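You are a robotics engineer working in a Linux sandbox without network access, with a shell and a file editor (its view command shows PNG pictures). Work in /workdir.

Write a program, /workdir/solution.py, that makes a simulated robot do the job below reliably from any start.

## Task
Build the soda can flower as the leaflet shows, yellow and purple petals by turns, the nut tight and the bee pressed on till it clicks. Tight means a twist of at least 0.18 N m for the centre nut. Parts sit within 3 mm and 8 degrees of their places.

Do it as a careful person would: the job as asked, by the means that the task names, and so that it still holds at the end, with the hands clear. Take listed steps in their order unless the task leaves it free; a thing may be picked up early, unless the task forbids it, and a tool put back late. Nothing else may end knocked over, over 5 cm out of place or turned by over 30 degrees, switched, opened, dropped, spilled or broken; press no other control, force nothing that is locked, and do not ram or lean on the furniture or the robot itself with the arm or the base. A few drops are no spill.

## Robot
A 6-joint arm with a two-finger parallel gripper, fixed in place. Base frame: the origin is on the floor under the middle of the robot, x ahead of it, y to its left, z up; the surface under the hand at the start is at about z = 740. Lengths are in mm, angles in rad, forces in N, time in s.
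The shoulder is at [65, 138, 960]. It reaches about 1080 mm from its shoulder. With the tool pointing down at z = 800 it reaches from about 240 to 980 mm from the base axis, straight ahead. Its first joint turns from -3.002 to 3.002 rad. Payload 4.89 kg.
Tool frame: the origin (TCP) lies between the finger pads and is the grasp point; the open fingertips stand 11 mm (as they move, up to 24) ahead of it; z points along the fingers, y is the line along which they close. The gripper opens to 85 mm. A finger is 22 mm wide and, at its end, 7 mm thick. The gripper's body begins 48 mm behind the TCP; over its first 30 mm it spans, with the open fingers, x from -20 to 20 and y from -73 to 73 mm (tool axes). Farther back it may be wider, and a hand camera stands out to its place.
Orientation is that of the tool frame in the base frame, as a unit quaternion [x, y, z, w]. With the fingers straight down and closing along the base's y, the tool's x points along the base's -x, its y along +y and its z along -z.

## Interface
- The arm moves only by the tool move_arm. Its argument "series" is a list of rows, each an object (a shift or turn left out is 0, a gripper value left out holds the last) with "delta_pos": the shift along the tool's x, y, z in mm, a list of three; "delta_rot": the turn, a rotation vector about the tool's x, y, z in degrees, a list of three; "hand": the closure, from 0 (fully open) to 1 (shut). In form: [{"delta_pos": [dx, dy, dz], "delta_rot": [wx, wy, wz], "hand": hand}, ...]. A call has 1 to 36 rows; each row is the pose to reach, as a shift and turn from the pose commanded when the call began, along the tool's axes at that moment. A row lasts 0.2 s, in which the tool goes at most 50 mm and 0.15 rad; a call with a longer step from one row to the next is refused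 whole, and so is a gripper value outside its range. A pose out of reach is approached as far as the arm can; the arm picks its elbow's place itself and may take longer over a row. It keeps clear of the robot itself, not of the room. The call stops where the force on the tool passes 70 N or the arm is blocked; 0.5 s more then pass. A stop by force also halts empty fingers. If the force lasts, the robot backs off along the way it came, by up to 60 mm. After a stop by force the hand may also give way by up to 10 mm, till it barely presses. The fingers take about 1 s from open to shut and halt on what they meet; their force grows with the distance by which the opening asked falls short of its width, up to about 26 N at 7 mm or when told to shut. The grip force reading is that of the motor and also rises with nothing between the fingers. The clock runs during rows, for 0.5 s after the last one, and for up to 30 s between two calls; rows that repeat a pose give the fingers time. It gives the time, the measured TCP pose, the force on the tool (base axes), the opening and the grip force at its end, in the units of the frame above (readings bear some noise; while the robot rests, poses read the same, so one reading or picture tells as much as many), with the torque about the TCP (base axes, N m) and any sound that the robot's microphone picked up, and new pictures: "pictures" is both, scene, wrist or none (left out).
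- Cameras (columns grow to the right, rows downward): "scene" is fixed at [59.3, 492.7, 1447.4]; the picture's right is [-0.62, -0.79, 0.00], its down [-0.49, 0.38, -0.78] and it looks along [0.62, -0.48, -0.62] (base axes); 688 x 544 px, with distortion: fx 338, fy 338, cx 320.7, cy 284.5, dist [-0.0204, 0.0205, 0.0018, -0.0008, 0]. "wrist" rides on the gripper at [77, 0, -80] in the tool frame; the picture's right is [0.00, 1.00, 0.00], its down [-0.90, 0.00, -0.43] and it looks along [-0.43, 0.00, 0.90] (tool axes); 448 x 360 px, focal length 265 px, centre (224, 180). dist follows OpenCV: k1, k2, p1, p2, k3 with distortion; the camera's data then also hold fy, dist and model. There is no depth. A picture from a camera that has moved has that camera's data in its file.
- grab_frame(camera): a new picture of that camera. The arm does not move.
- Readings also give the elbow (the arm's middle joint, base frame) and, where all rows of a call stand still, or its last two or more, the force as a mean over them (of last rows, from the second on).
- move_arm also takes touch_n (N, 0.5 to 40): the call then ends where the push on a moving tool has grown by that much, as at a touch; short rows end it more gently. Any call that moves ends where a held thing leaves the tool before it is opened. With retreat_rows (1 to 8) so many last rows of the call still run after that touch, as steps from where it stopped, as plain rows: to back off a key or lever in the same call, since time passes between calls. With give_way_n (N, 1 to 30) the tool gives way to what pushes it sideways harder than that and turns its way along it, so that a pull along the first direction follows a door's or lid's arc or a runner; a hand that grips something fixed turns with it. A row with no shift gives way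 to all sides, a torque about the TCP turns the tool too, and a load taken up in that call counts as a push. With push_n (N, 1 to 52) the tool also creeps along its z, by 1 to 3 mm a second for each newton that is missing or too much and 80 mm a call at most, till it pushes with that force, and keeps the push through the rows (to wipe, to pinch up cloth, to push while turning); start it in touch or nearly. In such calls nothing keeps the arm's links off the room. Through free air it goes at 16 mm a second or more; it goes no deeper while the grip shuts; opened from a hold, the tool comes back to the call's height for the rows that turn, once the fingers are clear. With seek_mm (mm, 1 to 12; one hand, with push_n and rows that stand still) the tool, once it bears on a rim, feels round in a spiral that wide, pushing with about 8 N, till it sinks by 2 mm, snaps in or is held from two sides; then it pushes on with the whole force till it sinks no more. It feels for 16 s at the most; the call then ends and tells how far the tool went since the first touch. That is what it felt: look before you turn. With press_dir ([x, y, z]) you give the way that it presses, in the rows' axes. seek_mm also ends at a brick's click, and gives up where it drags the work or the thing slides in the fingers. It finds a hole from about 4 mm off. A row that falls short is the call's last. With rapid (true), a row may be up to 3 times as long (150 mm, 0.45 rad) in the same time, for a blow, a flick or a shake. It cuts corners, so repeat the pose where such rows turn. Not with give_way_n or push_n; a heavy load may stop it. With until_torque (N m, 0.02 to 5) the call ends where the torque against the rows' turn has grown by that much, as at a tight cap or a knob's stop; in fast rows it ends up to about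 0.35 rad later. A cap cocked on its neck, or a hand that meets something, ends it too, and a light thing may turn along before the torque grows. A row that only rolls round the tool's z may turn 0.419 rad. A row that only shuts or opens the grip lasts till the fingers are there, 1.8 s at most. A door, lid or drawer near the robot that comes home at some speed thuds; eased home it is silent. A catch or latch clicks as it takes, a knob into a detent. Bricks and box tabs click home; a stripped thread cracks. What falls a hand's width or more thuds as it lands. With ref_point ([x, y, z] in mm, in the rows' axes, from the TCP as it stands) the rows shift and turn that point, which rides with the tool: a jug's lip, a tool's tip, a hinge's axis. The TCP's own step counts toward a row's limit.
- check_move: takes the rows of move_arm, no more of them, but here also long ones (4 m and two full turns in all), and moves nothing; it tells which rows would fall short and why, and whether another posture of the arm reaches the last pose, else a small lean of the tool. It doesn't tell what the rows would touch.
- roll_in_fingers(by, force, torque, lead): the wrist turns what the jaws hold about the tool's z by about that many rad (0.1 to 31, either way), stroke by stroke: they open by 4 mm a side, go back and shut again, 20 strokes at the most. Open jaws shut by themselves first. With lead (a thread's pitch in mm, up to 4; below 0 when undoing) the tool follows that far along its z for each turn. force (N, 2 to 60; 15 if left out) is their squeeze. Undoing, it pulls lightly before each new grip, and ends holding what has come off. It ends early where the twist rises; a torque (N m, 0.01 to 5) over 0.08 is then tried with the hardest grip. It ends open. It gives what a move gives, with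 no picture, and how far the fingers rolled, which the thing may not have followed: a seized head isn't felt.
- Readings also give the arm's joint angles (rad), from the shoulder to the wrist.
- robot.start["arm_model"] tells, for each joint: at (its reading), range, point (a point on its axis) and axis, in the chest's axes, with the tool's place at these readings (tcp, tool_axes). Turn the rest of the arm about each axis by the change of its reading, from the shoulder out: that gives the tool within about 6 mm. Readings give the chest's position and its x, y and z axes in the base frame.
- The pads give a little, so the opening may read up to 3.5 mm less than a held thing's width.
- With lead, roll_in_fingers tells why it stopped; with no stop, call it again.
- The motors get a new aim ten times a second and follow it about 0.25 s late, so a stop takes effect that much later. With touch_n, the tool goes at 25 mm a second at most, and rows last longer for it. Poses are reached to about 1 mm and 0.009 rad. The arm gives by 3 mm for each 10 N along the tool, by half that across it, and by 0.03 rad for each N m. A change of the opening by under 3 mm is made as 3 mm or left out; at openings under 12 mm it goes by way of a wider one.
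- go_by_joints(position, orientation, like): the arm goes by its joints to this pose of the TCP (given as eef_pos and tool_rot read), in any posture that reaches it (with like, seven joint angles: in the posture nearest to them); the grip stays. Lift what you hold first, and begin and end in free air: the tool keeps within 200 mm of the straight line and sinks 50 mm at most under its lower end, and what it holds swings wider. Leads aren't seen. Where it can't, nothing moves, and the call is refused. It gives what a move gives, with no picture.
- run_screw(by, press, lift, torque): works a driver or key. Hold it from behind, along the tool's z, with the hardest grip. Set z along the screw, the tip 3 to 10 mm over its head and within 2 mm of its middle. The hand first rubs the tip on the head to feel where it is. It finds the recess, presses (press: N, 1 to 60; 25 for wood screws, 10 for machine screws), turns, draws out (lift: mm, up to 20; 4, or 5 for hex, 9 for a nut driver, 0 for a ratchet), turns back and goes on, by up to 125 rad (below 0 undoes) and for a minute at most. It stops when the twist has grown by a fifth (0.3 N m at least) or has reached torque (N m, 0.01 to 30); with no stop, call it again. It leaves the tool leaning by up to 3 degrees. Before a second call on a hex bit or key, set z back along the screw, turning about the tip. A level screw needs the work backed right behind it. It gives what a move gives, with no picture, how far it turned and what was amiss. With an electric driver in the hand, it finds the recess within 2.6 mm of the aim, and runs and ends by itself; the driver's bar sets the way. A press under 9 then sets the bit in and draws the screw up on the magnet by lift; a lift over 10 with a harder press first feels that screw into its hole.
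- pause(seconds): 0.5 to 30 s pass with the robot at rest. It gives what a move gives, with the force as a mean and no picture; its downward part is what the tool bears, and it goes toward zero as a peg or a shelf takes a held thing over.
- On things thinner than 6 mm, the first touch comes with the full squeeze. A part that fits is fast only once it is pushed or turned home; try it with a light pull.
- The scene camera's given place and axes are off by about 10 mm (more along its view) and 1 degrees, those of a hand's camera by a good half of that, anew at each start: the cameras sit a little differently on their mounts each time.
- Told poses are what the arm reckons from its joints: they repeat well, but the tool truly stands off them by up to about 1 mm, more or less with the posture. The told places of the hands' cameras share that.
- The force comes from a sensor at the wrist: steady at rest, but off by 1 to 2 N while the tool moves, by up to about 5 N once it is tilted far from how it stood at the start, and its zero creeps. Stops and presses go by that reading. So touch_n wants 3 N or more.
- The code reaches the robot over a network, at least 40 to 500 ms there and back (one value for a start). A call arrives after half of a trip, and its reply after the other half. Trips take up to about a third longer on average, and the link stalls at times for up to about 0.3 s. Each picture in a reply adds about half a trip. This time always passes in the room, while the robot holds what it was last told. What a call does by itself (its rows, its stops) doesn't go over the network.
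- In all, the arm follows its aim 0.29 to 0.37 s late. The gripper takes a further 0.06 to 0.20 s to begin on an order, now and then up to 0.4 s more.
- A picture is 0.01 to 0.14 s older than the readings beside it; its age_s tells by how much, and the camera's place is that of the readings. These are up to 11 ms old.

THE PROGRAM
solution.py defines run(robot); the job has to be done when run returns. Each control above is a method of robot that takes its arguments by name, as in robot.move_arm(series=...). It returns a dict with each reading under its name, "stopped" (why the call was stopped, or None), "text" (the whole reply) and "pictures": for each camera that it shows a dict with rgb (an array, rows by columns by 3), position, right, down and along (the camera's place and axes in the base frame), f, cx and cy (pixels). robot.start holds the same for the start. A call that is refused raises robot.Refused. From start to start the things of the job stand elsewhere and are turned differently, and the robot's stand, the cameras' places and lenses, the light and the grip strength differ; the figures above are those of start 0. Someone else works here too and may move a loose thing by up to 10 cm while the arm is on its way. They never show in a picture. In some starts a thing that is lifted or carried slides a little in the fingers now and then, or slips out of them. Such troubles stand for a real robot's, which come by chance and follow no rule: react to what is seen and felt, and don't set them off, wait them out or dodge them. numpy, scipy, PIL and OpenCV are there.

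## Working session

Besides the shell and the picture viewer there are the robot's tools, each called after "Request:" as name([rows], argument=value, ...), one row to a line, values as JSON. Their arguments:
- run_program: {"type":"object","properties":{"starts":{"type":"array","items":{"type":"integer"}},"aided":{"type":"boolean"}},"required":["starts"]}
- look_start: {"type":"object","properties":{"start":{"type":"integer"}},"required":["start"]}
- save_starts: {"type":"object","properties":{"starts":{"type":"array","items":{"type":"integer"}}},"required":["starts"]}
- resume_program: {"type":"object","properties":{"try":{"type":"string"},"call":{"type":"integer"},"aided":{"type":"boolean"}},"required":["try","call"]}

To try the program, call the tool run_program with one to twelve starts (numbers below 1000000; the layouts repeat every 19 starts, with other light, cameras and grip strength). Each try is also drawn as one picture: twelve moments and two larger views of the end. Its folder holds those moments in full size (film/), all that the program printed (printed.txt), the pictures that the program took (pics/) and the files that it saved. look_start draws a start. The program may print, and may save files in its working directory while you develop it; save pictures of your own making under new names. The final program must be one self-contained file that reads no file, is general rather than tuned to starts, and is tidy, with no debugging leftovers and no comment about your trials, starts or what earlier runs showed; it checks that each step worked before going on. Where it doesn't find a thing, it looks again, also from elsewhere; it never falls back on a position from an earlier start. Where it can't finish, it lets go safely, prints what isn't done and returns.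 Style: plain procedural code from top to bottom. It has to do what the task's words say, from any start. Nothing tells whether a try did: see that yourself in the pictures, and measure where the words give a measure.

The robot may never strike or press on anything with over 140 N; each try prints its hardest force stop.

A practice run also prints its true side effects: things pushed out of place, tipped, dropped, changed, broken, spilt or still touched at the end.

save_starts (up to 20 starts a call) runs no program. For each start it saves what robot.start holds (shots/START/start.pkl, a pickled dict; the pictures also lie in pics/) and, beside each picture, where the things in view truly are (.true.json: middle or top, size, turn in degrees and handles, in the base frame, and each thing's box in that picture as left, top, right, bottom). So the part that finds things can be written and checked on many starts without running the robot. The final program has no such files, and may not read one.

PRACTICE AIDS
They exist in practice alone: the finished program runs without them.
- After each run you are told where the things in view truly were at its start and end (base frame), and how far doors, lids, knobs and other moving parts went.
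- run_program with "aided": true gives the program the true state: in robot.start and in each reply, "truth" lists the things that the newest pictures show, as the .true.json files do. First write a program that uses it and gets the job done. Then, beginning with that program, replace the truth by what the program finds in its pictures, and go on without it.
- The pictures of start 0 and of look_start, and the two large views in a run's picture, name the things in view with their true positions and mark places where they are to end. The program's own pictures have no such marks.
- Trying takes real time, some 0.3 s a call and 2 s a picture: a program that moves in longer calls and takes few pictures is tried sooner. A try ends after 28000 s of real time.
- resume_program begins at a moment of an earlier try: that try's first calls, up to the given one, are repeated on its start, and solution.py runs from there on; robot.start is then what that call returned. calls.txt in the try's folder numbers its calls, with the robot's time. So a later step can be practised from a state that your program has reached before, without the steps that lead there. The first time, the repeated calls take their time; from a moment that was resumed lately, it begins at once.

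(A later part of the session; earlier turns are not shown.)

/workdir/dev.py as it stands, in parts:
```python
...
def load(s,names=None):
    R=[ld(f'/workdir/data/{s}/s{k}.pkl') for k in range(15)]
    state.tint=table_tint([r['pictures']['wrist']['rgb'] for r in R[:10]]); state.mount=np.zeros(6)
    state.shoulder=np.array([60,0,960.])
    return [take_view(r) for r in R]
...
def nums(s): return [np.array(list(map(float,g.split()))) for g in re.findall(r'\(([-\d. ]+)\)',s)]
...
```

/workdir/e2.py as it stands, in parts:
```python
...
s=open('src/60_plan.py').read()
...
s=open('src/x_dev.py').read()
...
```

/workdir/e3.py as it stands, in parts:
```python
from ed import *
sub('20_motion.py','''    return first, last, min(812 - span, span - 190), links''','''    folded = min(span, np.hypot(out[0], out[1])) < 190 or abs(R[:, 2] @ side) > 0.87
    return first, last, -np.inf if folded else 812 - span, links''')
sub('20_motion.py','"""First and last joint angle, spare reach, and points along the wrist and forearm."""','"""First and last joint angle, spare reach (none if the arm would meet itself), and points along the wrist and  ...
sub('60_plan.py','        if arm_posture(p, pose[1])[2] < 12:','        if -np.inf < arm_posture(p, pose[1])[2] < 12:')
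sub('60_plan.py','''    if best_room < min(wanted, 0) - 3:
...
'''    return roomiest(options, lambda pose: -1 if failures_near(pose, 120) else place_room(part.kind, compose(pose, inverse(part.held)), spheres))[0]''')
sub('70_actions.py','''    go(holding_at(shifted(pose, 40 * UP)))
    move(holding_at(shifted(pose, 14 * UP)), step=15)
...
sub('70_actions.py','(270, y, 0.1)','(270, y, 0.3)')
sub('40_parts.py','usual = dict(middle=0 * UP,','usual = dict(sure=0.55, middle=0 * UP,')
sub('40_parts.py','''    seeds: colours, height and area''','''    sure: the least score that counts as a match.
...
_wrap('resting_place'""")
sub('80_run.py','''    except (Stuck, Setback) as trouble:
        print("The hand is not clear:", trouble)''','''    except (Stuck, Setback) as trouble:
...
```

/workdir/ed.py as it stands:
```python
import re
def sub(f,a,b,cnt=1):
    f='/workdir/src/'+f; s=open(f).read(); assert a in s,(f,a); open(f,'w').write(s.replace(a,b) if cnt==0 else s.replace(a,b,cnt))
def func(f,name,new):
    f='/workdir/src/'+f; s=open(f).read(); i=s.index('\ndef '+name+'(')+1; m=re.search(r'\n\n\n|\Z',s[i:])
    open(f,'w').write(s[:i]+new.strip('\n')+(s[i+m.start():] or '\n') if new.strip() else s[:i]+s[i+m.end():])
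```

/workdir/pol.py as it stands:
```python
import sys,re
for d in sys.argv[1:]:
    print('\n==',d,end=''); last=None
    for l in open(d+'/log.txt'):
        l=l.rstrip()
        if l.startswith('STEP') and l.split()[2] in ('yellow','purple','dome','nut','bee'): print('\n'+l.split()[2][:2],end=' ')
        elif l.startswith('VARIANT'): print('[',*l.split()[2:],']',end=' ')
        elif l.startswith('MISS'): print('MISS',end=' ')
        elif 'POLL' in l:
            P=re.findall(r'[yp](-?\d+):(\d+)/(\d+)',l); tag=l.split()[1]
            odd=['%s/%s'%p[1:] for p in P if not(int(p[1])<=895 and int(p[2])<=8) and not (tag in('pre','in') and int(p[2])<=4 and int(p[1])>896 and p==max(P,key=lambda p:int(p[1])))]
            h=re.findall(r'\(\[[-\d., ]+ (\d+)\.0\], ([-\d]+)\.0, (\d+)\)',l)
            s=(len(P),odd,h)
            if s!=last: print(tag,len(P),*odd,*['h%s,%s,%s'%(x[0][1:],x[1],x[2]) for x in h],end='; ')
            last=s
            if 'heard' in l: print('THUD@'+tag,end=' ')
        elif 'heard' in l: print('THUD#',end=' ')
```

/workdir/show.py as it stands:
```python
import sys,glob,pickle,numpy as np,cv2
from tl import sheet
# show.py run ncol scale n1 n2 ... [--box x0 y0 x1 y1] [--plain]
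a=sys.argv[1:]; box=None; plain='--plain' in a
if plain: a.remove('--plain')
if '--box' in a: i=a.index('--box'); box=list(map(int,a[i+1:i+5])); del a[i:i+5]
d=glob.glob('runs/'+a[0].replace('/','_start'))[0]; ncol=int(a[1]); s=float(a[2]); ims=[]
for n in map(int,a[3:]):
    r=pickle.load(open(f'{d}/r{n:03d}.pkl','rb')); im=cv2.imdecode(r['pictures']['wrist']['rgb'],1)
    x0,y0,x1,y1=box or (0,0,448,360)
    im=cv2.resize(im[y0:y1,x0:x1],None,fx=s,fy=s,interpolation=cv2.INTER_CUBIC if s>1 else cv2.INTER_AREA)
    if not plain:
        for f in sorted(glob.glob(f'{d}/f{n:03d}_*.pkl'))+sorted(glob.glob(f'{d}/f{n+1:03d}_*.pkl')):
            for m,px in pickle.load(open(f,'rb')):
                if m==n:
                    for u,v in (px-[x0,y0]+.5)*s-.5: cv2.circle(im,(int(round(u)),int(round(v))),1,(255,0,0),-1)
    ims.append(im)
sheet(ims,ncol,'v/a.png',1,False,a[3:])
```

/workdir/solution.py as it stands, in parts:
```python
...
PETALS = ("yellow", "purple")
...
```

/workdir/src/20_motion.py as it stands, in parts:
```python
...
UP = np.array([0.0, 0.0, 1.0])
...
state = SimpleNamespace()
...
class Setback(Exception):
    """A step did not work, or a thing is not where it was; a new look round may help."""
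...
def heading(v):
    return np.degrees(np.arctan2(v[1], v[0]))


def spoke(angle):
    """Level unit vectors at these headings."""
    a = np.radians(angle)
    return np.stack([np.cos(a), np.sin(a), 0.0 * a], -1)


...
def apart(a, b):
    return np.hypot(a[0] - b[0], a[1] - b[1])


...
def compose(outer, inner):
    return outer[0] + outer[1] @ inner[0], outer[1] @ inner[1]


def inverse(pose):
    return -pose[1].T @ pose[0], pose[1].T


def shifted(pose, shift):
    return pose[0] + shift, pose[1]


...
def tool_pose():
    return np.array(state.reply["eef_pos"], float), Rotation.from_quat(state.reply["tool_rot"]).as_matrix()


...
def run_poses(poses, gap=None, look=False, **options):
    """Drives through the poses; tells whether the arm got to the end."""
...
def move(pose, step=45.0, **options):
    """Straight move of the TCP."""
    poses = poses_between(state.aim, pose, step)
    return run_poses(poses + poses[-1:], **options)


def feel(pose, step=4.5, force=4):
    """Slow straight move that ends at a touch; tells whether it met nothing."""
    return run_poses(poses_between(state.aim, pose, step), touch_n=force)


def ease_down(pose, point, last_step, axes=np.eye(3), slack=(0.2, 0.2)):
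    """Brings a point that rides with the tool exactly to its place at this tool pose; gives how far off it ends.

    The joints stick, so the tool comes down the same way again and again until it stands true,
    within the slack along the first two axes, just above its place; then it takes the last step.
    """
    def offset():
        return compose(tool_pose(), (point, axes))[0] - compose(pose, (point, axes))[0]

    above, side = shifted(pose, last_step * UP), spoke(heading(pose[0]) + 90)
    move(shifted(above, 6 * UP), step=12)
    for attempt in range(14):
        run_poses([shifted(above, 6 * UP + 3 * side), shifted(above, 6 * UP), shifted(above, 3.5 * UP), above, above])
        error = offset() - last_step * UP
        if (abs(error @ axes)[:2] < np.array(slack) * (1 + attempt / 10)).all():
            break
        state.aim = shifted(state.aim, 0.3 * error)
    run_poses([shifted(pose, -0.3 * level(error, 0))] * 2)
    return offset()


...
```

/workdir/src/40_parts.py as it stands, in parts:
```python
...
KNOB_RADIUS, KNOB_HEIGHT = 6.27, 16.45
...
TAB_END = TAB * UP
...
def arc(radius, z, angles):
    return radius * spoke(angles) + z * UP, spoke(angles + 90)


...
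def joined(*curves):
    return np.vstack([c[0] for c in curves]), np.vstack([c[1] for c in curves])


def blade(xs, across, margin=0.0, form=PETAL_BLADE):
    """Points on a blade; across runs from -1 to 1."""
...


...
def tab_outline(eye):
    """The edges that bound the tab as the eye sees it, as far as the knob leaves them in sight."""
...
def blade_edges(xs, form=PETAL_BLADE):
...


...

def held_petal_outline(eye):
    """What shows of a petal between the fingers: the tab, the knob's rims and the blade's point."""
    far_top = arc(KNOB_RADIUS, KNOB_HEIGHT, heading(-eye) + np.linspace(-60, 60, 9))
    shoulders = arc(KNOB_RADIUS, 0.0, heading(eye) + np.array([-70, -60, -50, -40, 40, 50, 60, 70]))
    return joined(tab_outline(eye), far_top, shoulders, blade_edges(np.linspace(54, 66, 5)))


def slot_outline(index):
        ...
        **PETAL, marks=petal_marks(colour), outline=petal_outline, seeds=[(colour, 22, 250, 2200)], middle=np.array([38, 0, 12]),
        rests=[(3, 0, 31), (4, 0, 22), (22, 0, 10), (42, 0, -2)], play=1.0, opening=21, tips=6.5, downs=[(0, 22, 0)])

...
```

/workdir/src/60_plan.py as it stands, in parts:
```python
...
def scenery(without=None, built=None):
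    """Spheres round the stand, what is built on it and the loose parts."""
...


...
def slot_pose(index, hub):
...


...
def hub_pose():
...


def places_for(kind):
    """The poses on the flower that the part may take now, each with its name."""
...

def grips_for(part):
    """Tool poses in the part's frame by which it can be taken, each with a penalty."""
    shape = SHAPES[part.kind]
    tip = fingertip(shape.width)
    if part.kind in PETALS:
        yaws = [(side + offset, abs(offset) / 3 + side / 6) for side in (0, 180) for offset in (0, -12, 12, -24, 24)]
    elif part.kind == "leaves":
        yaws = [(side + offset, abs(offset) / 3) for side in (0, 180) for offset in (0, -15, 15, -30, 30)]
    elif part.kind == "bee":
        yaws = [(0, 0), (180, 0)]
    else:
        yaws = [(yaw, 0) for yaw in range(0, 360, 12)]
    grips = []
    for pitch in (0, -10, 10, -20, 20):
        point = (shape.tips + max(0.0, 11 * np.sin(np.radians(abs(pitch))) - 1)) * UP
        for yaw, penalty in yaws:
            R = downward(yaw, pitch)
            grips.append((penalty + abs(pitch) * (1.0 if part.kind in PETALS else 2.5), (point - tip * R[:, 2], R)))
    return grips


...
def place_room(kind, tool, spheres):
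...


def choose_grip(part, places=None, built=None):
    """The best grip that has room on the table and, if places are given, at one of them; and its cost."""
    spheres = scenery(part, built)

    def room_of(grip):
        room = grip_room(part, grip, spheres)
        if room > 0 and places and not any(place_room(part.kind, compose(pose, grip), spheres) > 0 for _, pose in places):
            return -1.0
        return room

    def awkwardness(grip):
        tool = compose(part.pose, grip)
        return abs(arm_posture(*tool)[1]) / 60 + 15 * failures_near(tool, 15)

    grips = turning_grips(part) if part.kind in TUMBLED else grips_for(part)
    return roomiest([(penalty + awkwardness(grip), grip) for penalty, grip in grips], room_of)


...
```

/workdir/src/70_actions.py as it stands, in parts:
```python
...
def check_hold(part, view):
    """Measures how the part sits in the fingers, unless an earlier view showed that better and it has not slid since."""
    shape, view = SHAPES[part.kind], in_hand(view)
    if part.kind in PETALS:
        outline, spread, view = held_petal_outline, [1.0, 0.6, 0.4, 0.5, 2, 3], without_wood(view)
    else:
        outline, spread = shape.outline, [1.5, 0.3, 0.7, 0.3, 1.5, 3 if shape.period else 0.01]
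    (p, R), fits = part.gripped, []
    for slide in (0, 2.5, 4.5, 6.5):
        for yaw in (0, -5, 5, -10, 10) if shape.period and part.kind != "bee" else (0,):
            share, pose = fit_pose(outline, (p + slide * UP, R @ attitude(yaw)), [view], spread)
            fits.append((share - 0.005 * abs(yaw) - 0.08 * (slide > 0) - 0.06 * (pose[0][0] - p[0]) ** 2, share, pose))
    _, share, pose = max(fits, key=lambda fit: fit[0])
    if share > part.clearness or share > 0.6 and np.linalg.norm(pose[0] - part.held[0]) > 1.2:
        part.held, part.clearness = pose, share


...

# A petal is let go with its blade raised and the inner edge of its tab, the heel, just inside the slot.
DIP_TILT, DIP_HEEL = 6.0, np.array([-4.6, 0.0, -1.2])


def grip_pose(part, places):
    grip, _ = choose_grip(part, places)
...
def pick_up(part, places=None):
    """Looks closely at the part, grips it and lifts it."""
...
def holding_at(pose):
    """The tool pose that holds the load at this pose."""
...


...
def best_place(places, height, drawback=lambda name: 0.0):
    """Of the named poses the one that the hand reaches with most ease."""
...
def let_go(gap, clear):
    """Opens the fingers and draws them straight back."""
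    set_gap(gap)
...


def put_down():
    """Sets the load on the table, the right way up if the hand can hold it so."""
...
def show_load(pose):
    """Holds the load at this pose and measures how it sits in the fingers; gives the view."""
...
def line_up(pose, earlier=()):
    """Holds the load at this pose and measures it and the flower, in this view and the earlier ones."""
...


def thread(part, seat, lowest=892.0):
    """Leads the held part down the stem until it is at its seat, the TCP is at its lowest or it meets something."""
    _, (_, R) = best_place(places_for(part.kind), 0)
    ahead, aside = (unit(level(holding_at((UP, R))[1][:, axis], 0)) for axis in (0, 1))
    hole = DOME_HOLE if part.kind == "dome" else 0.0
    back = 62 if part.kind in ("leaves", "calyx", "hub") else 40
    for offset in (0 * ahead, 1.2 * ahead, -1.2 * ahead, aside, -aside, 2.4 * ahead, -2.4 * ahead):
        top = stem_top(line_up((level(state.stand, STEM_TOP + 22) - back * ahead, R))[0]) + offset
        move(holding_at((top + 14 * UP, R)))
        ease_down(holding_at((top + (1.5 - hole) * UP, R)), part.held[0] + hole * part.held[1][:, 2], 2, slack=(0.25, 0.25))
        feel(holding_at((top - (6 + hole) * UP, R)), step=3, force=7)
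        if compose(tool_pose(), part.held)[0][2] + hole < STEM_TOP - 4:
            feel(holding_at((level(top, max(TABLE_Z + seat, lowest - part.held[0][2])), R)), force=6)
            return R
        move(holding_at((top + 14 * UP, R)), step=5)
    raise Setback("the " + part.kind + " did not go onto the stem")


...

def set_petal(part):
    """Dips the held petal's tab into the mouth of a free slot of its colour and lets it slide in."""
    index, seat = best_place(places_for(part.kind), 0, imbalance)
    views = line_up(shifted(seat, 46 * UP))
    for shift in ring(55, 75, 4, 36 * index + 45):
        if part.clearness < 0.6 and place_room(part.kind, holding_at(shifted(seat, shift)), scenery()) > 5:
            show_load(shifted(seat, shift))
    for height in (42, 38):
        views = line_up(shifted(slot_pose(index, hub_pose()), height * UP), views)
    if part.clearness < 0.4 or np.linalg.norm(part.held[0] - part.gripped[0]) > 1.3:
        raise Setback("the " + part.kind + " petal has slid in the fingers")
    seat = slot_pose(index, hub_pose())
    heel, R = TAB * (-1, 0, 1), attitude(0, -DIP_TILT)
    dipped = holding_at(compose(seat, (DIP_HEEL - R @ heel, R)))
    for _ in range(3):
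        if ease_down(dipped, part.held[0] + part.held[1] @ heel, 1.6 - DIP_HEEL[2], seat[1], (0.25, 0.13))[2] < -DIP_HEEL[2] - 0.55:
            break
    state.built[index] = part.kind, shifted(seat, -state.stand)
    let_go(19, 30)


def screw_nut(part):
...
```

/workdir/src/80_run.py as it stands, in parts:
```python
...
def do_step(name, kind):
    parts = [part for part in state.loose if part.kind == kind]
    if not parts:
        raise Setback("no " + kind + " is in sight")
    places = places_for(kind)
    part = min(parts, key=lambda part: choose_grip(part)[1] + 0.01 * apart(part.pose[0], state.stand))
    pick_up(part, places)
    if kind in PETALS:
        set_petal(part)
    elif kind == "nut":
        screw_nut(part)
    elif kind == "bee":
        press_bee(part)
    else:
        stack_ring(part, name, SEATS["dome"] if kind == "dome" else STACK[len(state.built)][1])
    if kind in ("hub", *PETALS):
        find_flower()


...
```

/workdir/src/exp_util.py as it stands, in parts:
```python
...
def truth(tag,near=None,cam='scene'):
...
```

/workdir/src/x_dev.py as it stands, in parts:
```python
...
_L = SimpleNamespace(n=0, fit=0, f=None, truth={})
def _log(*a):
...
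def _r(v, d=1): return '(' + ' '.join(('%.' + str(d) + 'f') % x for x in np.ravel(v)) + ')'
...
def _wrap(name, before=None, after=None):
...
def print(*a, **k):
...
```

```bash
cd /workdir && cp -r src src_bak_b
cat > e.py <<'EOF'
from ed import *
func('20_motion.py','ease_down','''
def hover(pose, point, slack=0.15):
    """Brings a point that rides with the tool exactly over its place at this tool pose; gives how high over it it ends.

    The joints stick, so the tool comes down the same way again and again until it stands true.
    """
    side, goal = spoke(heading(pose[0]) + 90), pose[0] + pose[1] @ point
    move(shifted(pose, 6 * UP), step=12)
    correction = -6 * UP
    for attempt in range(16):
        run_poses([shifted(state.aim, correction + shift) for shift in (6 * UP + 3 * side, 6 * UP, 3 * UP, 0, 0)])
        error = compose(tool_pose(), (point, np.eye(3)))[0] - goal
        if np.hypot(error[0], error[1]) < slack * (1 + attempt / 12):
            break
        correction = -0.65 * error
    return error[2]


def sink(depth, force):
    """Goes straight down in short steps; tells whether it got that deep with less than this force."""
    rest, count = np.array(state.reply["wrist_force"]), int(np.ceil(depth / 2.2))
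    for _ in range(count):
        run_poses([shifted(state.aim, -depth / count * UP)] * 2)
        if np.linalg.norm(state.reply["wrist_force"] - rest) > force:
            return False
    return True
''')
sub('70_actions.py','''        ease_down(holding_at((top + (1.5 - hole) * UP, R)), part.held[0] + hole * part.held[1][:, 2], 2, slack=(0.25, 0.25))
        feel(holding_at((top - (6 + hole) * UP, R)), step=3, force=7)
''','''        height = 2.5 + hover(holding_at((top + (2.5 - hole) * UP, R)), part.held[0] + hole * part.held[1][:, 2], 0.25)
        feel(shifted(state.aim, -(height + 6) * UP), step=3, force=7)
''')
func('70_actions.py','set_petal','''
def set_petal(part):
    """Lowers the held petal's tab into a free slot of its colour, without pressing on the hub."""
    index, seat = best_place(places_for(part.kind), 0, imbalance)
    for angle in (0, -50, 50, 180):
        pose = shifted(seat, 55 * spoke(36 * index + angle + heading(hub_pose()[1][:, 0])) + 62 * UP)
        if part.clearness < 0.75 and place_room(part.kind, holding_at(pose), scenery()) > 5:
            show_load(pose)
    views, across = [], seat[1][:, 1]
    for shift in (45 * UP + 22 * across, 45 * UP - 22 * across, 32 * UP):
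        views = line_up(shifted(slot_pose(index, hub_pose()), shift), views)
    if part.clearness < 0.4 or np.linalg.norm(part.held[0] - part.gripped[0]) > 1.3:
        raise Setback("the " + part.kind + " petal has slid in the fingers")
    seat = slot_pose(index, hub_pose())
    height = 13.5 + hover(holding_at(shifted(seat, 13.5 * UP)), part.held[0] + part.held[1] @ TAB_END)
    if not sink(height - 0.9, 2.0):
        move(shifted(state.aim, 20 * UP), step=3)
        raise Setback("the " + part.kind + " petal did not go into its slot")
    state.built[index] = part.kind, shifted(seat, -state.stand)
    let_go(18.5, 30)
''')
sub('70_actions.py','''# A petal is let go with its blade raised and the inner edge of its tab, the heel, just inside the slot.
DIP_TILT, DIP_HEEL = 6.0, np.array([-4.6, 0.0, -1.2])


''','')
sub('60_plan.py','''def grips_for(part):
    """Tool poses in the part's frame by which it can be taken, each with a penalty."""''','''def grips_for(part, to_place):
    """Tool poses in the part's frame by which it can be taken, each with a penalty.

    Between its neighbours on the hub a petal has room only with the fingers in line with its blade.
    """''')
sub('60_plan.py','''        yaws = [(side + offset, abs(offset) / 3 + side / 6) for side in (0, 180) for offset in (0, -12, 12, -24, 24)]
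''','''        yaws = [(side + offset, abs(offset) / 2) for side in (90, 270) for offset in (0, -12, 12)]
        yaws = yaws if to_place else [(yaw, 0) for yaw in range(0, 360, 15)]
''')
sub('60_plan.py','else grips_for(part)','else grips_for(part, bool(places))')
sub('40_parts.py','opening=21, tips=6.5','opening=18.5, tips=8.5')
func('40_parts.py','held_petal_outline','''
def held_petal_outline(eye):
    """What shows of a petal between the fingers: the tab, the knob's rims and the blade."""
    far_top = arc(KNOB_RADIUS, KNOB_HEIGHT, heading(-eye) + np.linspace(-60, 60, 9))
    near_foot = arc(KNOB_RADIUS, 0.0, heading(eye) + np.linspace(-50, 50, 7))
    return joined(tab_outline(eye), far_top, near_foot, blade_edges(np.linspace(28, 66, 11)))
''')
sub('70_actions.py','held_petal_outline, [1.0, 0.6, 0.4, 0.5, 2, 3]','held_petal_outline, [0.5, 0.3, 0.4, 0.7, 1.5, 3]')
sub('80_run.py','''    part = min(parts, key=lambda part: choose_grip(part)[1] + 0.01 * apart(part.pose[0], state.stand))
''','''    part = min(parts, key=lambda part: min(choose_grip(part, places)[1], 200) + 0.01 * apart(part.pose[0], state.stand))
    if choose_grip(part, places)[0] is None:
        pick_up(part)
        put_down()
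''')
EOF
python3 e.py
cat > src/x_exp6.py <<'EOF'

def _petals(rep):
    return ' '.join('%s%d:%d/%d' % (t['name'][0], t['yaw'], t['centre'][2], t['tilt']) for t in rep.get('truth', []) if 'petal' in t['name'] and t['centre'][2] > 780)
def _poll(tag, rep):
    _log('   POLL', tag, rep.get('time_s'), _petals(rep), *[l for l in rep['text'].split('\n') if l.startswith('heard')], [(t['centre'], t['yaw'], t['tilt']) for t in rep.get('truth', []) if 'hub' in t['name']])
def _b(gap, clear):
    _L.pet = state.load.kind in PETALS and state.aim[0][2] > 880
    if _L.pet:
        index = list(state.built)[-1]; seat = slot_pose(index, hub_pose())
        rel = compose(inverse(seat), compose(tool_pose(), state.load.held))
        _log('VARIANT', 0, 's%d' % index, _r(rel[0] + rel[1] @ TAB_END, 2), '+' if state.load.held[1][0, 1] > 0 else '-')
        run_poses([state.aim], look=True); _poll('in', state.reply)
_wrap('let_go', _b, lambda out, *a: 'hub' in state.built and _poll('up', state.reply))
_wrap('find_flower', None, lambda out: 'hub' in state.built and _poll('wait', state.reply))
EOF
./build.sh dev; cat src/x_exp6.py >> solution.py
```

```text
1702 solution.py
```

Request:
run_program(starts=[8,4], aided=true)

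```text
start 8: the program ran to its end; ended at 1285 s after 581 calls; force stops 0; side effects: none; picture: runs/037_start8/film.png
truly, at the start (base frame, mm): stem stand middle [657.0, -150.0, 837.0], turned 91.0 degrees; bamboo spacer middle [450.0, -165.0, 748.0], turned 148.0 degrees; collar with leaves middle [792.0, -527.0, 747.0], turned -162.0 degrees; bamboo spacer middle [500.0, -326.0, 748.0], turned -83.0 degrees; collar with leaves middle [839.0, -411.0, 747.0], turned 0.0 degrees; bamboo spacer middle [377.0, -300.0, 748.0], turned 44.0 degrees; five-pointed calyx middle [563.0, -500.0, 748.0], turned -82.0 degrees; slotted hub middle [597.0, -332.0, 753.0], turned -100.0 degrees; can bottom dome middle [408.0, -79.0, 748.0], turned 156.0 degrees; yellow petal middle [376.0, 196.0, 743.0], turned 142.0 degrees; yellow petal middle [554.0, 197.0, 761.0], turned 0.0 degrees; yellow petal middle [457.0, 203.0, 743.0], turned 91.0 degrees; yellow petal middle [554.0, 113.0, 761.0], turned 0.0 degrees; yellow petal middle [447.0, 35.0, 743.0], turned -62.0 degrees; purple petal middle [663.0, 230.0, 761.0], turned 0.0 degrees; purple petal middle [663.0, 188.0, 761.0], turned 0.0 degrees
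truly, at the end (base frame, mm): stem stand middle [657.0, -150.0, 837.0], turned 90.0 degrees; collar with leaves middle [656.0, -151.0, 843.0], turned 163.0 degrees; collar with leaves middle [656.0, -151.0, 815.0], turned -11.0 degrees; slotted hub middle [657.0, -150.0, 893.0], turned -86.0 degrees; can bottom dome middle [656.0, -150.0, 902.0], turned 167.0 degrees; yellow petal middle [583.0, -132.0, 894.0], turned 166.0 degrees; yellow petal middle [706.0, -209.0, 894.0], turned -50.0 degrees; yellow petal middle [727.0, -122.0, 896.0], turned 22.0 degrees; yellow petal middle [651.0, -75.0, 896.0], turned 94.0 degrees; yellow petal middle [617.0, -214.0, 896.0], turned -122.0 degrees; purple petal middle [697.0, -86.0, 896.0], turned 58.0 degrees; purple petal middle [587.0, -179.0, 896.0], turned -158.0 degrees; purple petal middle [662.0, -226.0, 896.0], turned -86.0 degrees; purple petal middle [608.0, -93.0, 896.0], turned 130.0 degrees; purple petal middle [730.0, -168.0, 896.0], turned -14.0 degrees; centre nut middle [657.0, -150.0, 915.0], turned 71.0 degrees
The flower is built.
calls 581 time 1285.0

start 4: the program ran to its end; ended at 1545 s after 634 calls; force stops 0; side effects: none; picture: runs/037_start4/film.png
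truly, at the start (base frame, mm): stem stand middle [693.0, -144.0, 837.0], turned 83.0 degrees; bamboo spacer middle [532.0, -134.0, 748.0], turned -162.0 degrees; collar with leaves middle [301.0, -270.0, 747.0], turned 49.0 degrees; bamboo spacer middle [524.0, -38.0, 748.0], turned 160.0 degrees; collar with leaves middle [642.0, -391.0, 747.0], turned 92.0 degrees; bamboo spacer middle [485.0, -20.0, 748.0], turned 130.0 degrees; five-pointed calyx middle [779.0, -450.0, 748.0], turned -16.0 degrees; slotted hub middle [536.0, -324.0, 753.0], turned 83.0 degrees; can bottom dome middle [538.0, -476.0, 748.0], turned -124.0 degrees; yellow petal middle [572.0, 230.0, 761.0], turned -2.0 degrees; yellow petal middle [571.0, 188.0, 761.0], turned -2.0 degrees; yellow petal middle [569.0, 146.0, 761.0], turned -2.0 degrees; yellow petal middle [463.0, 79.0, 743.0], turned -109.0 degrees; yellow petal middle [567.0, 62.0, 761.0], turned -2.0 degrees; purple petal middle [761.0, 248.0, 743.0], turned 4.0 degrees; purple petal middle [679.0, 197.0, 761.0], turned 0.0 degrees
truly, at the end (base frame, mm): stem stand middle [692.0, -144.0, 837.0], turned 82.0 degrees; bamboo spacer middle [692.0, -144.0, 800.0], turned -135.0 degrees; collar with leaves middle [692.0, -144.0, 843.0], turned 171.0 degrees; bamboo spacer middle [692.0, -143.0, 828.0], turned 159.0 degrees; collar with leaves middle [692.0, -143.0, 815.0], turned 171.0 degrees; slotted hub middle [692.0, -144.0, 893.0], turned 108.0 degrees; can bottom dome middle [692.0, -144.0, 902.0], turned -89.0 degrees; yellow petal middle [742.0, -72.0, 754.0], turned -21.0 degrees; yellow petal middle [753.0, -189.0, 894.0], turned -36.0 degrees; yellow petal middle [616.0, -145.0, 894.0], turned -180.0 degrees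; yellow petal middle [669.0, -217.0, 894.0], turned -108.0 degrees; yellow petal middle [668.0, -72.0, 894.0], turned 108.0 degrees; purple petal middle [716.0, -216.0, 894.0], turned -72.0 degrees; purple petal middle [630.0, -100.0, 894.0], turned 144.0 degrees; purple petal middle [631.0, -189.0, 894.0], turned -144.0 degrees; purple petal middle [784.0, -100.0, 754.0], turned 64.0 degrees
Setback: no yellow is in sight
The flower is built.
calls 634 time 1545.3
```

```bash
cd /workdir; python3 pol.py runs/037_start{8,4} | cut -c1-170; python3 t42.py runs/037_start{8,4} | cut -c1-170; cat > s.sh <<'EOF'
#!/bin/bash
# s.sh RUN/START from to : log lines between calls
awk -v a=$2 -v b=$3 '/^    #/{n=substr($1,2)+0} n>=a&&n<=b' /workdir/runs/${1/\//_start}/log.txt | grep -v "fit[0-9]" | sed 's/truth.*//' | cut -c1-${4:-125}; echo
EOF
chmod +x s.sh; grep -n "STEP" runs/037_start8/log.txt | tr '\n' ' '
```

```text
== runs/037_start8up 0 h92,-82,0; 
ye [ s6 (0.12 0.23 -11.02) - ] in 1 h92,-82,0; 
ye [ s0 (0.09 -0.24 -11.09) + ] in 2 896/1 h92,-82,0; up 2 h92,-82,0; 
ye [ s2 (0.12 -0.04 -11.39) + ] in 3 h92,-83,0; 
ye [ s4 (0.27 -0.13 -10.94) + ] in 4 h92,-82,0; 
ye [ s8 (-0.19 0.12 -11.20) - ] in 5 h92,-83,0; 
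pu [ s9 (-0.21 -0.07 -11.23) + ] 
pu [ s3 (0.04 -0.42 -10.94) + ] 
pu [ s7 (0.21 0.62 -10.17) - ] 
pu [ s5 (-0.39 0.22 -10.71) - ] in 6 h92,-83,0; 
pu [ s1 (0.16 -0.01 -10.78) + ] in 7 h92,-84,0; 
do 
nu 
be THUD# up 7 896/1 896/1 896/1 896/1 896/1 h93,-86,0; 
== runs/037_start4up 0 h92,101,0; 
ye [ s6 (-0.02 -0.04 -10.70) - ] in 1 h92,101,0; 
ye [ s0 (-0.06 -0.08 -10.53) + ] in 2 h92,101,0; 
ye [ s4 (0.22 0.24 -10.66) - ] in 3 899/1 919/35 h92,100,0; up 3 919/35 h92,100,0; 
ye [ s8 (-0.43 0.04 -10.90) - ] in 4 898/2 919/35 h92,100,0; up 4 919/35 h92,100,0; 
ye THUD# [ s0 (0.09 0.30 -11.05) - ] in 4 h92,114,0; 
ye 
ye [ s2 (-0.19 0.09 -11.02) + ] in 5 h92,113,0; 
pu [ s9 (-0.17 -0.38 -10.79) + ] 
pu [ s5 (0.06 0.12 -10.89) - ] 
pu [ s3 (0.04 0.06 -10.81) - ] in 6 h92,112,0; 
pu [ s1 (-0.19 -0.16 -10.32) + ] in 6 h92,111,0; 
pu [ s7 (-0.04 0.05 -10.87) - ] in 7 h92,110,0; 
do 
nu 
be THUD# up 6 h93,108,0; 
== runs/037_start8
 #181->183 yaw -82.0 -82.0 | 9:3/2 | 9:1/1 | thuds []
 #261->263 yaw -83.0 -83.0 | 3:1/1 5:3/1 9:1/1 | 3:1/1 5:1/1 9:1/1 | thuds []
 #296->298 yaw -82.0 -82.0 | 3:1/1 5:1/1 7:3/0 9:1/1 | 3:1/1 5:1/1 7:0/5 9:1/1 | thuds []
 #329->331 yaw -83.0 -83.0 | 1:4/1 3:1/1 5:1/1 7:0/5 9:1/1 | 1:0/5 3:1/1 5:1/1 7:0/5 9:1/1 | thuds []
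 #475->477 yaw -83.0 -83.0 | 1:0/5 3:1/1 5:1/1 7:0/5 8:3/1 9:1/1 | 1:0/5 3:1/1 5:1/1 7:0/5 8:1/1 9:1/1 | thuds []
 #519->521 yaw -84.0 -84.0 | 1:0/5 3:1/1 4:3/1 5:1/1 7:0/5 8:1/1 9:1/1 | 1:0/5 3:1/1 4:1/1 5:1/1 7:0/5 8:1/1 9:1/1 | thuds []
 #551->560 yaw -84.0 -86.0 | 1:0/5 3:1/1 4:1/1 5:1/1 7:0/5 8:1/1 9:1/1 | 1:0/5 3:2/1 4:2/1 5:2/1 7:0/5 8:2/1 9:2/1 | thuds []
== runs/037_start4
 #167->169 yaw 101.0 101.0 | 4:3/1 | 4:1/2 | thuds []
 #198->200 yaw 101.0 101.0 | 4:1/2 8:3/1 | 4:1/1 8:1/2 | thuds []
 #218->228 yaw 101.0 100.0 | 4:1/1 8:1/2 | 2:5/1 4:0/5 | thuds []
 #228->230 yaw 100.0 100.0 | 2:5/1 4:0/5 | 2:0/5 4:0/5 8:25/35 | thuds []
 #261->263 yaw 100.0 100.0 | 2:0/5 4:0/5 6:4/2 | 2:0/5 4:0/5 6:1/2 8:25/35 | thuds []
 #275->277 yaw 100.0 114.0 | 2:0/5 4:0/5 6:1/2 | 2:0/5 4:0/5 6:0/5 | thuds [276]
 #293->295 yaw 114.0 114.0 | 2:0/5 4:0/5 6:0/5 8:3/1 | 2:0/5 4:0/5 6:0/5 8:1/1 | thuds []
 #412->414 yaw 113.0 113.0 | 0:3/1 2:0/5 4:0/5 6:0/5 8:1/1 | 0:0/5 2:0/5 4:0/5 6:0/5 8:1/1 | thuds []
 #509->511 yaw 112.0 112.0 | 0:0/5 1:4/1 2:0/5 4:0/5 6:0/5 8:1/1 | 0:0/5 1:0/5 2:0/5 4:0/5 6:0/5 8:1/1 | thuds []
 #575->577 yaw 110.0 110.0 | 0:0/5 1:0/5 2:0/5 4:0/5 5:3/1 6:0/5 8:1/1 | 0:0/5 1:0/5 2:0/5 4:0/5 5:0/5 6:0/5 8:1/1 | thuds []
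 #605->614 yaw 110.0 108.0 | 0:0/5 1:0/5 2:0/5 4:0/5 5:0/5 6:0/5 8:1/1 | 0:0/5 1:0/5 2:0/5 4:0/5 5:0/5 6:0/5 | thuds []
34:STEP spacer52 spacer #22 68:STEP leaves68 leaves #40 102:STEP spacer80 spacer #58 135:STEP leaves96 leaves #75 168:STEP spacer108 spacer #92 204:STEP calyx124 calyx #112 239:STEP hub hub #131 280:STEP 0 yellow #151 341:STEP 0 yellow #185 405:STEP 2 yellow #223 475:STEP 4 yellow #265 537:STEP 8 yellow #300 596:STEP 1 purple #333 651:STEP 1 purple #363 718:STEP 1 purple #402 787:STEP 1 purple #446 845:STEP 1 purple #479 917:STEP dome dome #523 952:STEP nut nut #542 984:STEP bee bee #560 
```

```bash
cd /workdir && ./s.sh 037/4 208 230; ./s.sh 037/4 270 278;  python3 show.py 037/4 3 1.2 218 228 230
```

```text
    #208 456s move  (539.6 147.0 791.4) (89 -2 4) F (0.3 0.9 0.0) g 12.8  
    #209 458s move  (540.1 147.1 808.0) (89 -2 4) F (0.0 0.6 -1.0) g 12.8  
    #210 460s move  (540.1 147.3 837.3) (89 -2 4) F (0.4 0.5 -1.3) g 12.8  
 set_petal
    #211 466s move  (592.3 -131.2 988.4) (-97 -0 0) F (0.8 0.4 -0.8) g 12.8  
    #212 467s move  (592.4 -131.0 988.3) (-97 -0 0) F (0.4 0.5 -0.8) g 12.8 PIC 
  held before (0.2 0.0 32.4)(-90.1 -0.3 -0.1)
  held after  (-0.0 0.0 32.3)(-90.0 -0.3 -1.0) 0.85 0.85
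    #213 469s move  (645.2 -159.0 970.7) (-98 -1 1) F (0.3 0.2 -0.8) g 12.8  
    #214 470s move  (645.0 -158.9 970.9) (-98 -1 0) F (-0.1 0.1 -0.6) g 12.8 PIC 
  held after  (-0.0 -0.0 32.3)(-89.5 -0.1 -0.8) 0.89 0.89
  track True (692.0 -143.8 879.1)(28.6 0.0 0.0) 
    #215 472s move  (650.9 -116.0 971.1) (-98 -1 0) F (0.5 -0.6 -0.8) g 12.8  
    #216 473s move  (650.8 -116.1 971.1) (-98 -1 0) F (0.4 -0.8 -0.6) g 12.8 PIC 
  held after  (-0.0 -0.0 32.3)(-89.5 -0.1 -0.8) 0.74 0.89
  track True (691.9 -143.7 879.3)(28.4 0.0 0.0) 
    #217 475s move  (648.0 -137.2 957.7) (-98 -1 0) F (0.4 0.1 -0.8) g 12.8  
    #218 476s move  (648.0 -137.0 957.8) (-98 -1 0) F (0.9 0.1 -0.7) g 12.8 PIC 
  held after  (-0.0 -0.0 32.3)(-89.5 -0.1 -0.8) 0.89 0.89
  track True (691.9 -143.9 879.3)(28.4 0.0 0.0) 
    #219 478s move  (648.5 -137.9 945.6) (-98 -1 0) F (0.5 0.1 0.3) g 12.8  
    #220 480s move  (648.2 -137.9 939.3) (-98 -1 -0) F (0.1 -0.1 -0.2) g 12.8  
    #221 482s move  (648.4 -137.6 939.3) (-98 -1 -0) F (0.5 0.6 -0.1) g 12.8  
    #222 484s move  (648.4 -137.8 937.6) (-98 -1 -0) F (0.4 0.1 0.2) g 12.8  
    #223 485s move  (648.4 -137.9 935.5) (-98 -1 -0) F (0.8 -0.1 0.2) g 12.8  
    #224 486s move  (648.5 -137.6 932.8) (-98 -1 -0) F (0.3 0.3 0.2) g 12.8  
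    #225 488s move  (648.3 -137.7 930.8) (-98 -1 -0) F (0.5 0.0 -0.4) g 12.8  
    #226 489s move  (648.5 -137.5 928.7) (-98 -1 -0) F (1.0 -0.2 -0.4) g 12.8  
    #227 490s move  (648.3 -137.7 926.7) (-98 -1 -0) F (1.0 0.4 0.1) g 12.8  
VARIANT 0 s4 (0.22 0.24 -10.66) -
    #228 492s move  (648.3 -137.7 926.7) (-98 -1 -0) F (0.6 -0.2 -0.3) g 12.8 PIC 
   POLL in 491.6 y171:899/1 y-116:894/5 y36:919/35 [([692.0, -144.0, 892.0], 100.0, 0)]
 let_go
    #229 493s move  (648.3 -137.7 926.7) (-98 -1 -0) F (1.0 -0.1 -0.2) g 18.4  
    #230 495s move  (648.2 -136.6 956.6) (-98 -1 -0) F (0.2 -0.2 -0.9) g 18.4 PIC 
   POLL up 495.3 y172:894/5 y-116:894/5 y36:919/35 [([692.0, -144.0, 892.0], 100.0, 0)]
 find_flower

    #270 577s move T (541.4 230.5 791.9) (89 -0 4) F (0.6 0.3 -0.6) g 17.9  
    #271 579s move  (541.4 230.5 791.9) (89 -0 4) F (0.8 0.2 0.1) g 12.8  
    #272 580s move  (543.1 231.1 807.8) (89 -0 4) F (0.2 -0.2 -1.2) g 12.8  
    #273 582s move  (543.0 231.0 838.2) (89 -0 4) F (0.6 -0.2 -1.0) g 12.8  
 set_petal
    #274 585s move  (779.5 -99.6 987.2) (117 -0 0) F (0.2 -0.1 -0.1) g 12.8  
    #275 586s move  (779.5 -99.3 987.3) (117 -0 0) F (0.4 -0.3 -0.3) g 12.8 PIC 
  held before (-0.6 0.0 32.3)(-90.0 0.1 0.0)
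  held after  (-0.7 -0.2 32.2)(-89.3 -0.2 -0.3) 0.81 0.81
    #276 588s move  (720.8 -104.5 970.3) (117 -0 0) F (0.1 -0.1 -0.4) g 12.8   heard: thud
    #277 590s move  (720.9 -104.4 970.2) (117 -0 0) F (-0.2 -0.1 -0.4) g 12.8 PIC 
  held after  (-0.7 -0.2 32.2)(-89.3 -0.2 -0.3) 0.72 0.81
  track True (691.3 -143.7 879.3)(41.5 0.0 0.0) 
    #278 592s move  (734.4 -135.1 970.4) (131 -0 0) F (0.6 0.0 -0.1) g 12.8  
```

View /workdir/v/a.png

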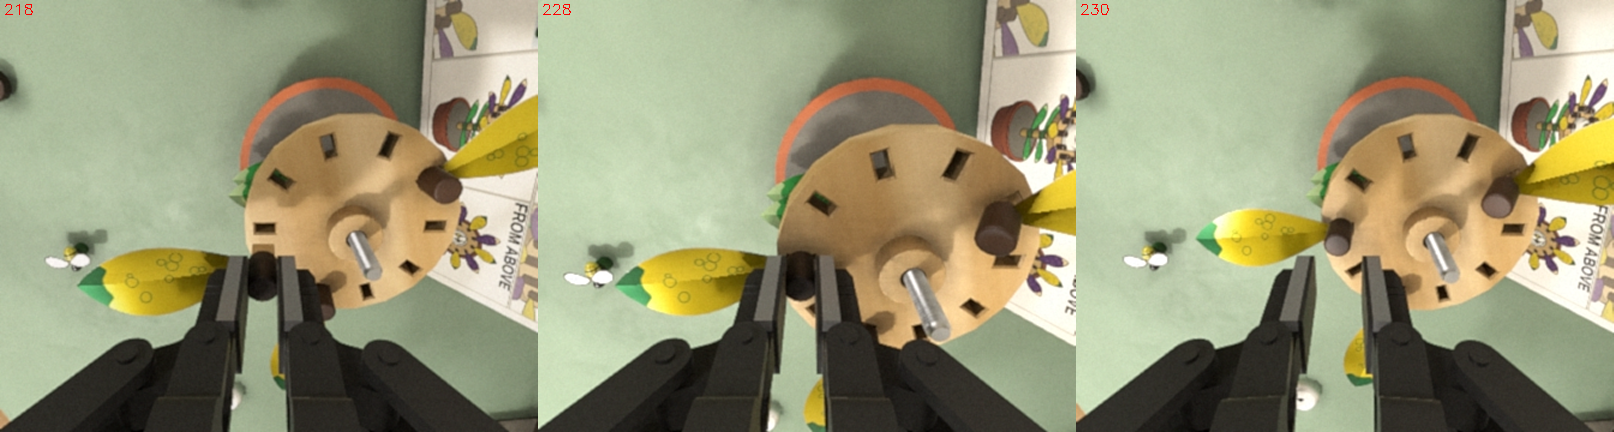

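```bash
cd /workdir && cat > t44.py <<'EOF'
import sys,re,numpy as np
from dev import nums
for d in sys.argv[1:]:
    print('==',d); tr=[]; pend=None
    for l in open(d+'/log.txt'):
        if l.startswith('  track True') and len(nums(l.split('truth')[0]))==2:
            p,e=nums(l)[:2]; tr.append(np.r_[p,e[0]])
            if pend:
                a=pend[1][-1]; b=tr[-1]; i=int(pend[0].split()[2][1:]); h=np.radians(a[3]+36*i); dx=b[:2]-a[:2]
                print(*pend[0].split()[2:],'| held',held,'| lineup yaw',np.round([x[3]-pend[1][0][3] for x in pend[1][1:]],1),'z',np.round([x[2]-879 for x in pend[1]],1),'| after dyaw %.1f'%((b[3]-pend[1][0][3]+18)%36-18),'dr %.1f'%((b[:2]-pend[1][0][:2])@[np.cos(h),np.sin(h)]),'hover',nh); pend=None
        if l.startswith('  held before'): hb=nums(l)
        if l.startswith('  held after'): ha=nums(l); held=np.round(np.r_[ha[0]-hb[0],ha[1]-hb[1]],1); nh=-7
        if l.startswith('    #') and 'nh' in dir(): nh+=1
        if l.startswith('VARIANT'): pend=(l,tr[-4:]); nh-=3
EOF
python3 t44.py runs/037_start{8,4} | cut -c1-190; ./s.sh 037/8 428 442
```

```text
== runs/037_start8
s6 (0.12 0.23 -11.02) - | held [-0.1  0.1  0.1  0.6  0.2 -0.5] | lineup yaw [0.8 0.6 0.8] z [ 0.  -0.3 -0.1  0. ] | after dyaw 0.6 dr 0.1 hover 4
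s0 (0.09 -0.24 -11.09) + | held [-0.3  0.   0.   0.   0.1  0.5] | lineup yaw [0.6 0.3 0.4] z [-0.1 -0.4 -0.4 -0.4] | after dyaw -0.7 dr -0.1 hover 10
s2 (0.12 -0.04 -11.39) + | held [ 0.   0.1  0.1 -1.2  0.1  0. ] | lineup yaw [0.7 1.2 1.1] z [-0.3 -0.3 -0.2 -0.1] | after dyaw -0.3 dr -0.0 hover 10
s4 (0.27 -0.13 -10.94) + | held [-0.2 -0.   0.1  0.1  0.2  1.2] | lineup yaw [0.7 0.5 0.5] z [ 0.1  0.1 -0.3 -0.3] | after dyaw 0.1 dr -0.0 hover 5
s8 (-0.19 0.12 -11.20) - | held [ 0.  -0.1  0.1  1.2  0.   0.1] | lineup yaw [0.9 0.9 0.2] z [-0.1  0.   0.1  0. ] | after dyaw -0.7 dr -0.1 hover 5
s9 (-0.21 -0.07 -11.23) + | held [ 0.   0.2  0.  -1.2 -0.1 -0.2] | lineup yaw [0.8 1.3 1.4] z [-0.1 -0.2 -0.5 -0.4] | after dyaw 0.1 dr 0.1 hover 4
s3 (0.04 -0.42 -10.94) + | held [-0.2 -0.  -0.1 -0.4  0.1 -0.5] | lineup yaw [0.9 1.3 1.2] z [-0.3 -0.5 -0.5 -0.4] | after dyaw -0.1 dr -0.1 hover 7
s7 (0.21 0.62 -10.17) - | held [-0.1 -0.1  0.   1.6 -0.1  0.1] | lineup yaw [0.2 0.1 0.1] z [-0.5 -0.4 -0.5 -0.6] | after dyaw 0.0 dr -0.2 hover 18
s5 (-0.39 0.22 -10.71) - | held [ 0.1 -0.1  0.   1.1  0.  -0.2] | lineup yaw [0.8 0.5 0.6] z [-0.2 -0.6 -0.8 -0.7] | after dyaw 0.5 dr -0.3 hover 7
s1 (0.16 -0.01 -10.78) + | held [-0.1 -0.  -0.1 -0.5  0.  -0.5] | lineup yaw [0.2 0.3 0.1] z [-0.8 -0.6 -0.7 -0.7] | after dyaw -3.2 dr 0.1 hover 12
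== runs/037_start4
s6 (-0.02 -0.04 -10.70) - | held [-0.2  0.1  0.   0.4  0.3 -0.7] | lineup yaw [0.  0.  0.1] z [ 0.2 -0.1 -0.2  0. ] | after dyaw -0.3 dr 0.2 hover 6
s0 (-0.06 -0.08 -10.53) + | held [-0.2  0.1  0.1 -0.4  0.4 -0.2] | lineup yaw [0.6 0.7 0.8] z [0.2 0.1 0.1 0.1] | after dyaw -0.1 dr -0.3 hover 5
s4 (0.22 0.24 -10.66) - | held [-0.2 -0.  -0.1  0.6  0.2 -0.7] | lineup yaw [ 0.1 -0.1 -0.1] z [0.3 0.1 0.3 0.3] | after dyaw -0.6 dr -0.0 hover 4
s8 (-0.43 0.04 -10.90) - | held [ 0.  -0.3  0.1  0.9 -0.1 -0.5] | lineup yaw [-0.3  0.1 -0.1] z [-0.1  0.3  0.3  0.4] | after dyaw -0.4 dr 0.0 hover 5
s0 (0.09 0.30 -11.05) - | held [-0.1 -0.2 -0.1  0.7 -0.3 -0.3] | lineup yaw [14.  13.9 14.1] z [0.  0.3 0.2 0. ] | after dyaw 14.3 dr 0.3 hover 6
s2 (-0.19 0.09 -11.02) + | held [-0.2  0.1 -0.1 -0.5  0.   0.6] | lineup yaw [-0.1  0.  -0.1] z [-0.1 -0.1  0.   0.2] | after dyaw -0.2 dr 0.1 hover 3
s9 (-0.17 -0.38 -10.79) + | held [-0.2  0.   0.  -0.6  0.1  0.8] | lineup yaw [0.2 0.  0.5] z [ 0.3  0.2 -0.2 -0.2] | after dyaw -0.1 dr -0.1 hover 6
s5 (0.06 0.12 -10.89) - | held [-0.1 -0.1  0.1  0.8 -0.1  0.5] | lineup yaw [ 0.2 -0.5 -0.2] z [-0.1 -0.4 -0.6 -0.5] | after dyaw -0.2 dr -0.2 hover 4
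s3 (0.04 0.06 -10.81) - | held [-0.4  0.2 -0.1 -0.5  0.2  0.5] | lineup yaw [-0.6 -0.7 -0.6] z [-0.2 -0.2 -0.1 -0.1] | after dyaw -1.9 dr 0.4 hover 7
s1 (-0.19 -0.16 -10.32) + | held [ 0.2 -0.   0.  -0.7  0.1  1.1] | lineup yaw [ 0.2 -0.1 -0.1] z [0.  0.2 0.2 0.1] | after dyaw -0.6 dr 0.2 hover 4
s7 (-0.04 0.05 -10.87) - | held [ 0.   0.1  0.1  0.7  0.1 -0.8] | lineup yaw [0.2 0.4 0.2] z [-0.2 -0.3 -0.4 -0.3] | after dyaw -2.4 dr 0.2 hover 6
    #428 842s move  (661.3 -193.2 939.1) (5 -0 0) F (-1.0 -0.5 -0.1) g 12.8  
    #429 844s move  (661.5 -193.4 938.6) (5 -0 0) F (-0.7 -0.7 -0.4) g 12.8  
    #430 846s move  (662.2 -194.0 939.0) (5 -0 0) F (-0.5 -0.4 -0.4) g 12.8  
    #431 848s move  (661.5 -193.4 938.7) (5 -0 0) F (-0.4 -0.5 -0.4) g 12.8  
    #432 850s move  (662.3 -193.9 938.9) (5 -0 0) F (-0.6 -0.2 -0.3) g 12.8  
    #433 852s move  (662.3 -193.8 938.9) (5 -0 0) F (-0.4 -0.2 -0.3) g 12.8  
    #434 854s move  (661.6 -193.0 938.4) (5 -0 0) F (-0.4 -0.6 0.1) g 12.8  
    #435 855s move  (662.5 -193.4 938.7) (5 -0 0) F (-1.1 -0.7 -0.6) g 12.8  
    #436 857s move  (662.5 -193.6 936.7) (5 -0 0) F (-0.6 -1.1 0.1) g 12.8  
    #437 858s move  (662.7 -193.5 934.5) (5 -0 0) F (-0.8 -0.1 -0.2) g 12.8  
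    #438 859s move  (662.5 -193.5 932.7) (5 -0 0) F (-0.3 -0.2 -0.2) g 12.8  
    #439 860s move  (662.6 -193.4 930.8) (5 -0 0) F (-0.7 -0.6 -0.3) g 12.8  
    #440 862s move  (662.6 -193.6 928.7) (5 -0 0) F (-0.5 -0.7 -0.4) g 12.8  
    #441 863s move  (662.6 -193.7 926.8) (5 -0 0) F (-0.5 -0.6 0.2) g 12.8  
VARIANT 0 s7 (0.21 0.62 -10.17) -
    #442 864s move  (662.6 -193.6 926.8) (5 -0 0) F (-0.3 -0.7 0.1) g 12.8 PIC 
   POLL in 863.9 y169:894/5 y-47:894/5 y25:895/1 y98:895/1 y-120:895/1 [([657.0, -150.0, 892.0], -83.0, 0)]
 let_go
```

```bash
cd /workdir
python3 show.py 037/8 2 2.6 239 241 243 245 --box 70 60 380 300 2>&1 | tail -1; ./s.sh 037/8 232 247 | grep -n PIC
```

```text
2:    #233 483s move  (644.1 -51.7 987.7) (7 0 0) F (-0.7 -0.2 -0.8) g 12.8 PIC 
6:    #235 486s move  (687.9 -65.9 987.6) (8 -0 0) F (-0.3 -0.5 -0.6) g 12.8 PIC 
9:    #237 489s move  (604.8 -76.6 987.4) (8 0 0) F (-0.7 -0.3 -0.5) g 12.8 PIC 
12:    #239 493s move  (657.2 -160.8 988.4) (8 0 0) F (-0.2 -0.5 -0.3) g 12.8 PIC 
15:    #241 496s move  (628.5 -109.5 971.3) (8 0 0) F (-0.3 -0.4 -0.4) g 12.8 PIC 
19:    #243 499s move  (672.4 -104.1 970.9) (9 -0 0) F (-0.9 -0.3 -0.8) g 12.8 PIC 
23:    #245 502s move  (650.2 -106.1 957.6) (9 0 0) F (-0.4 -0.5 -0.3) g 12.8 PIC 
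```

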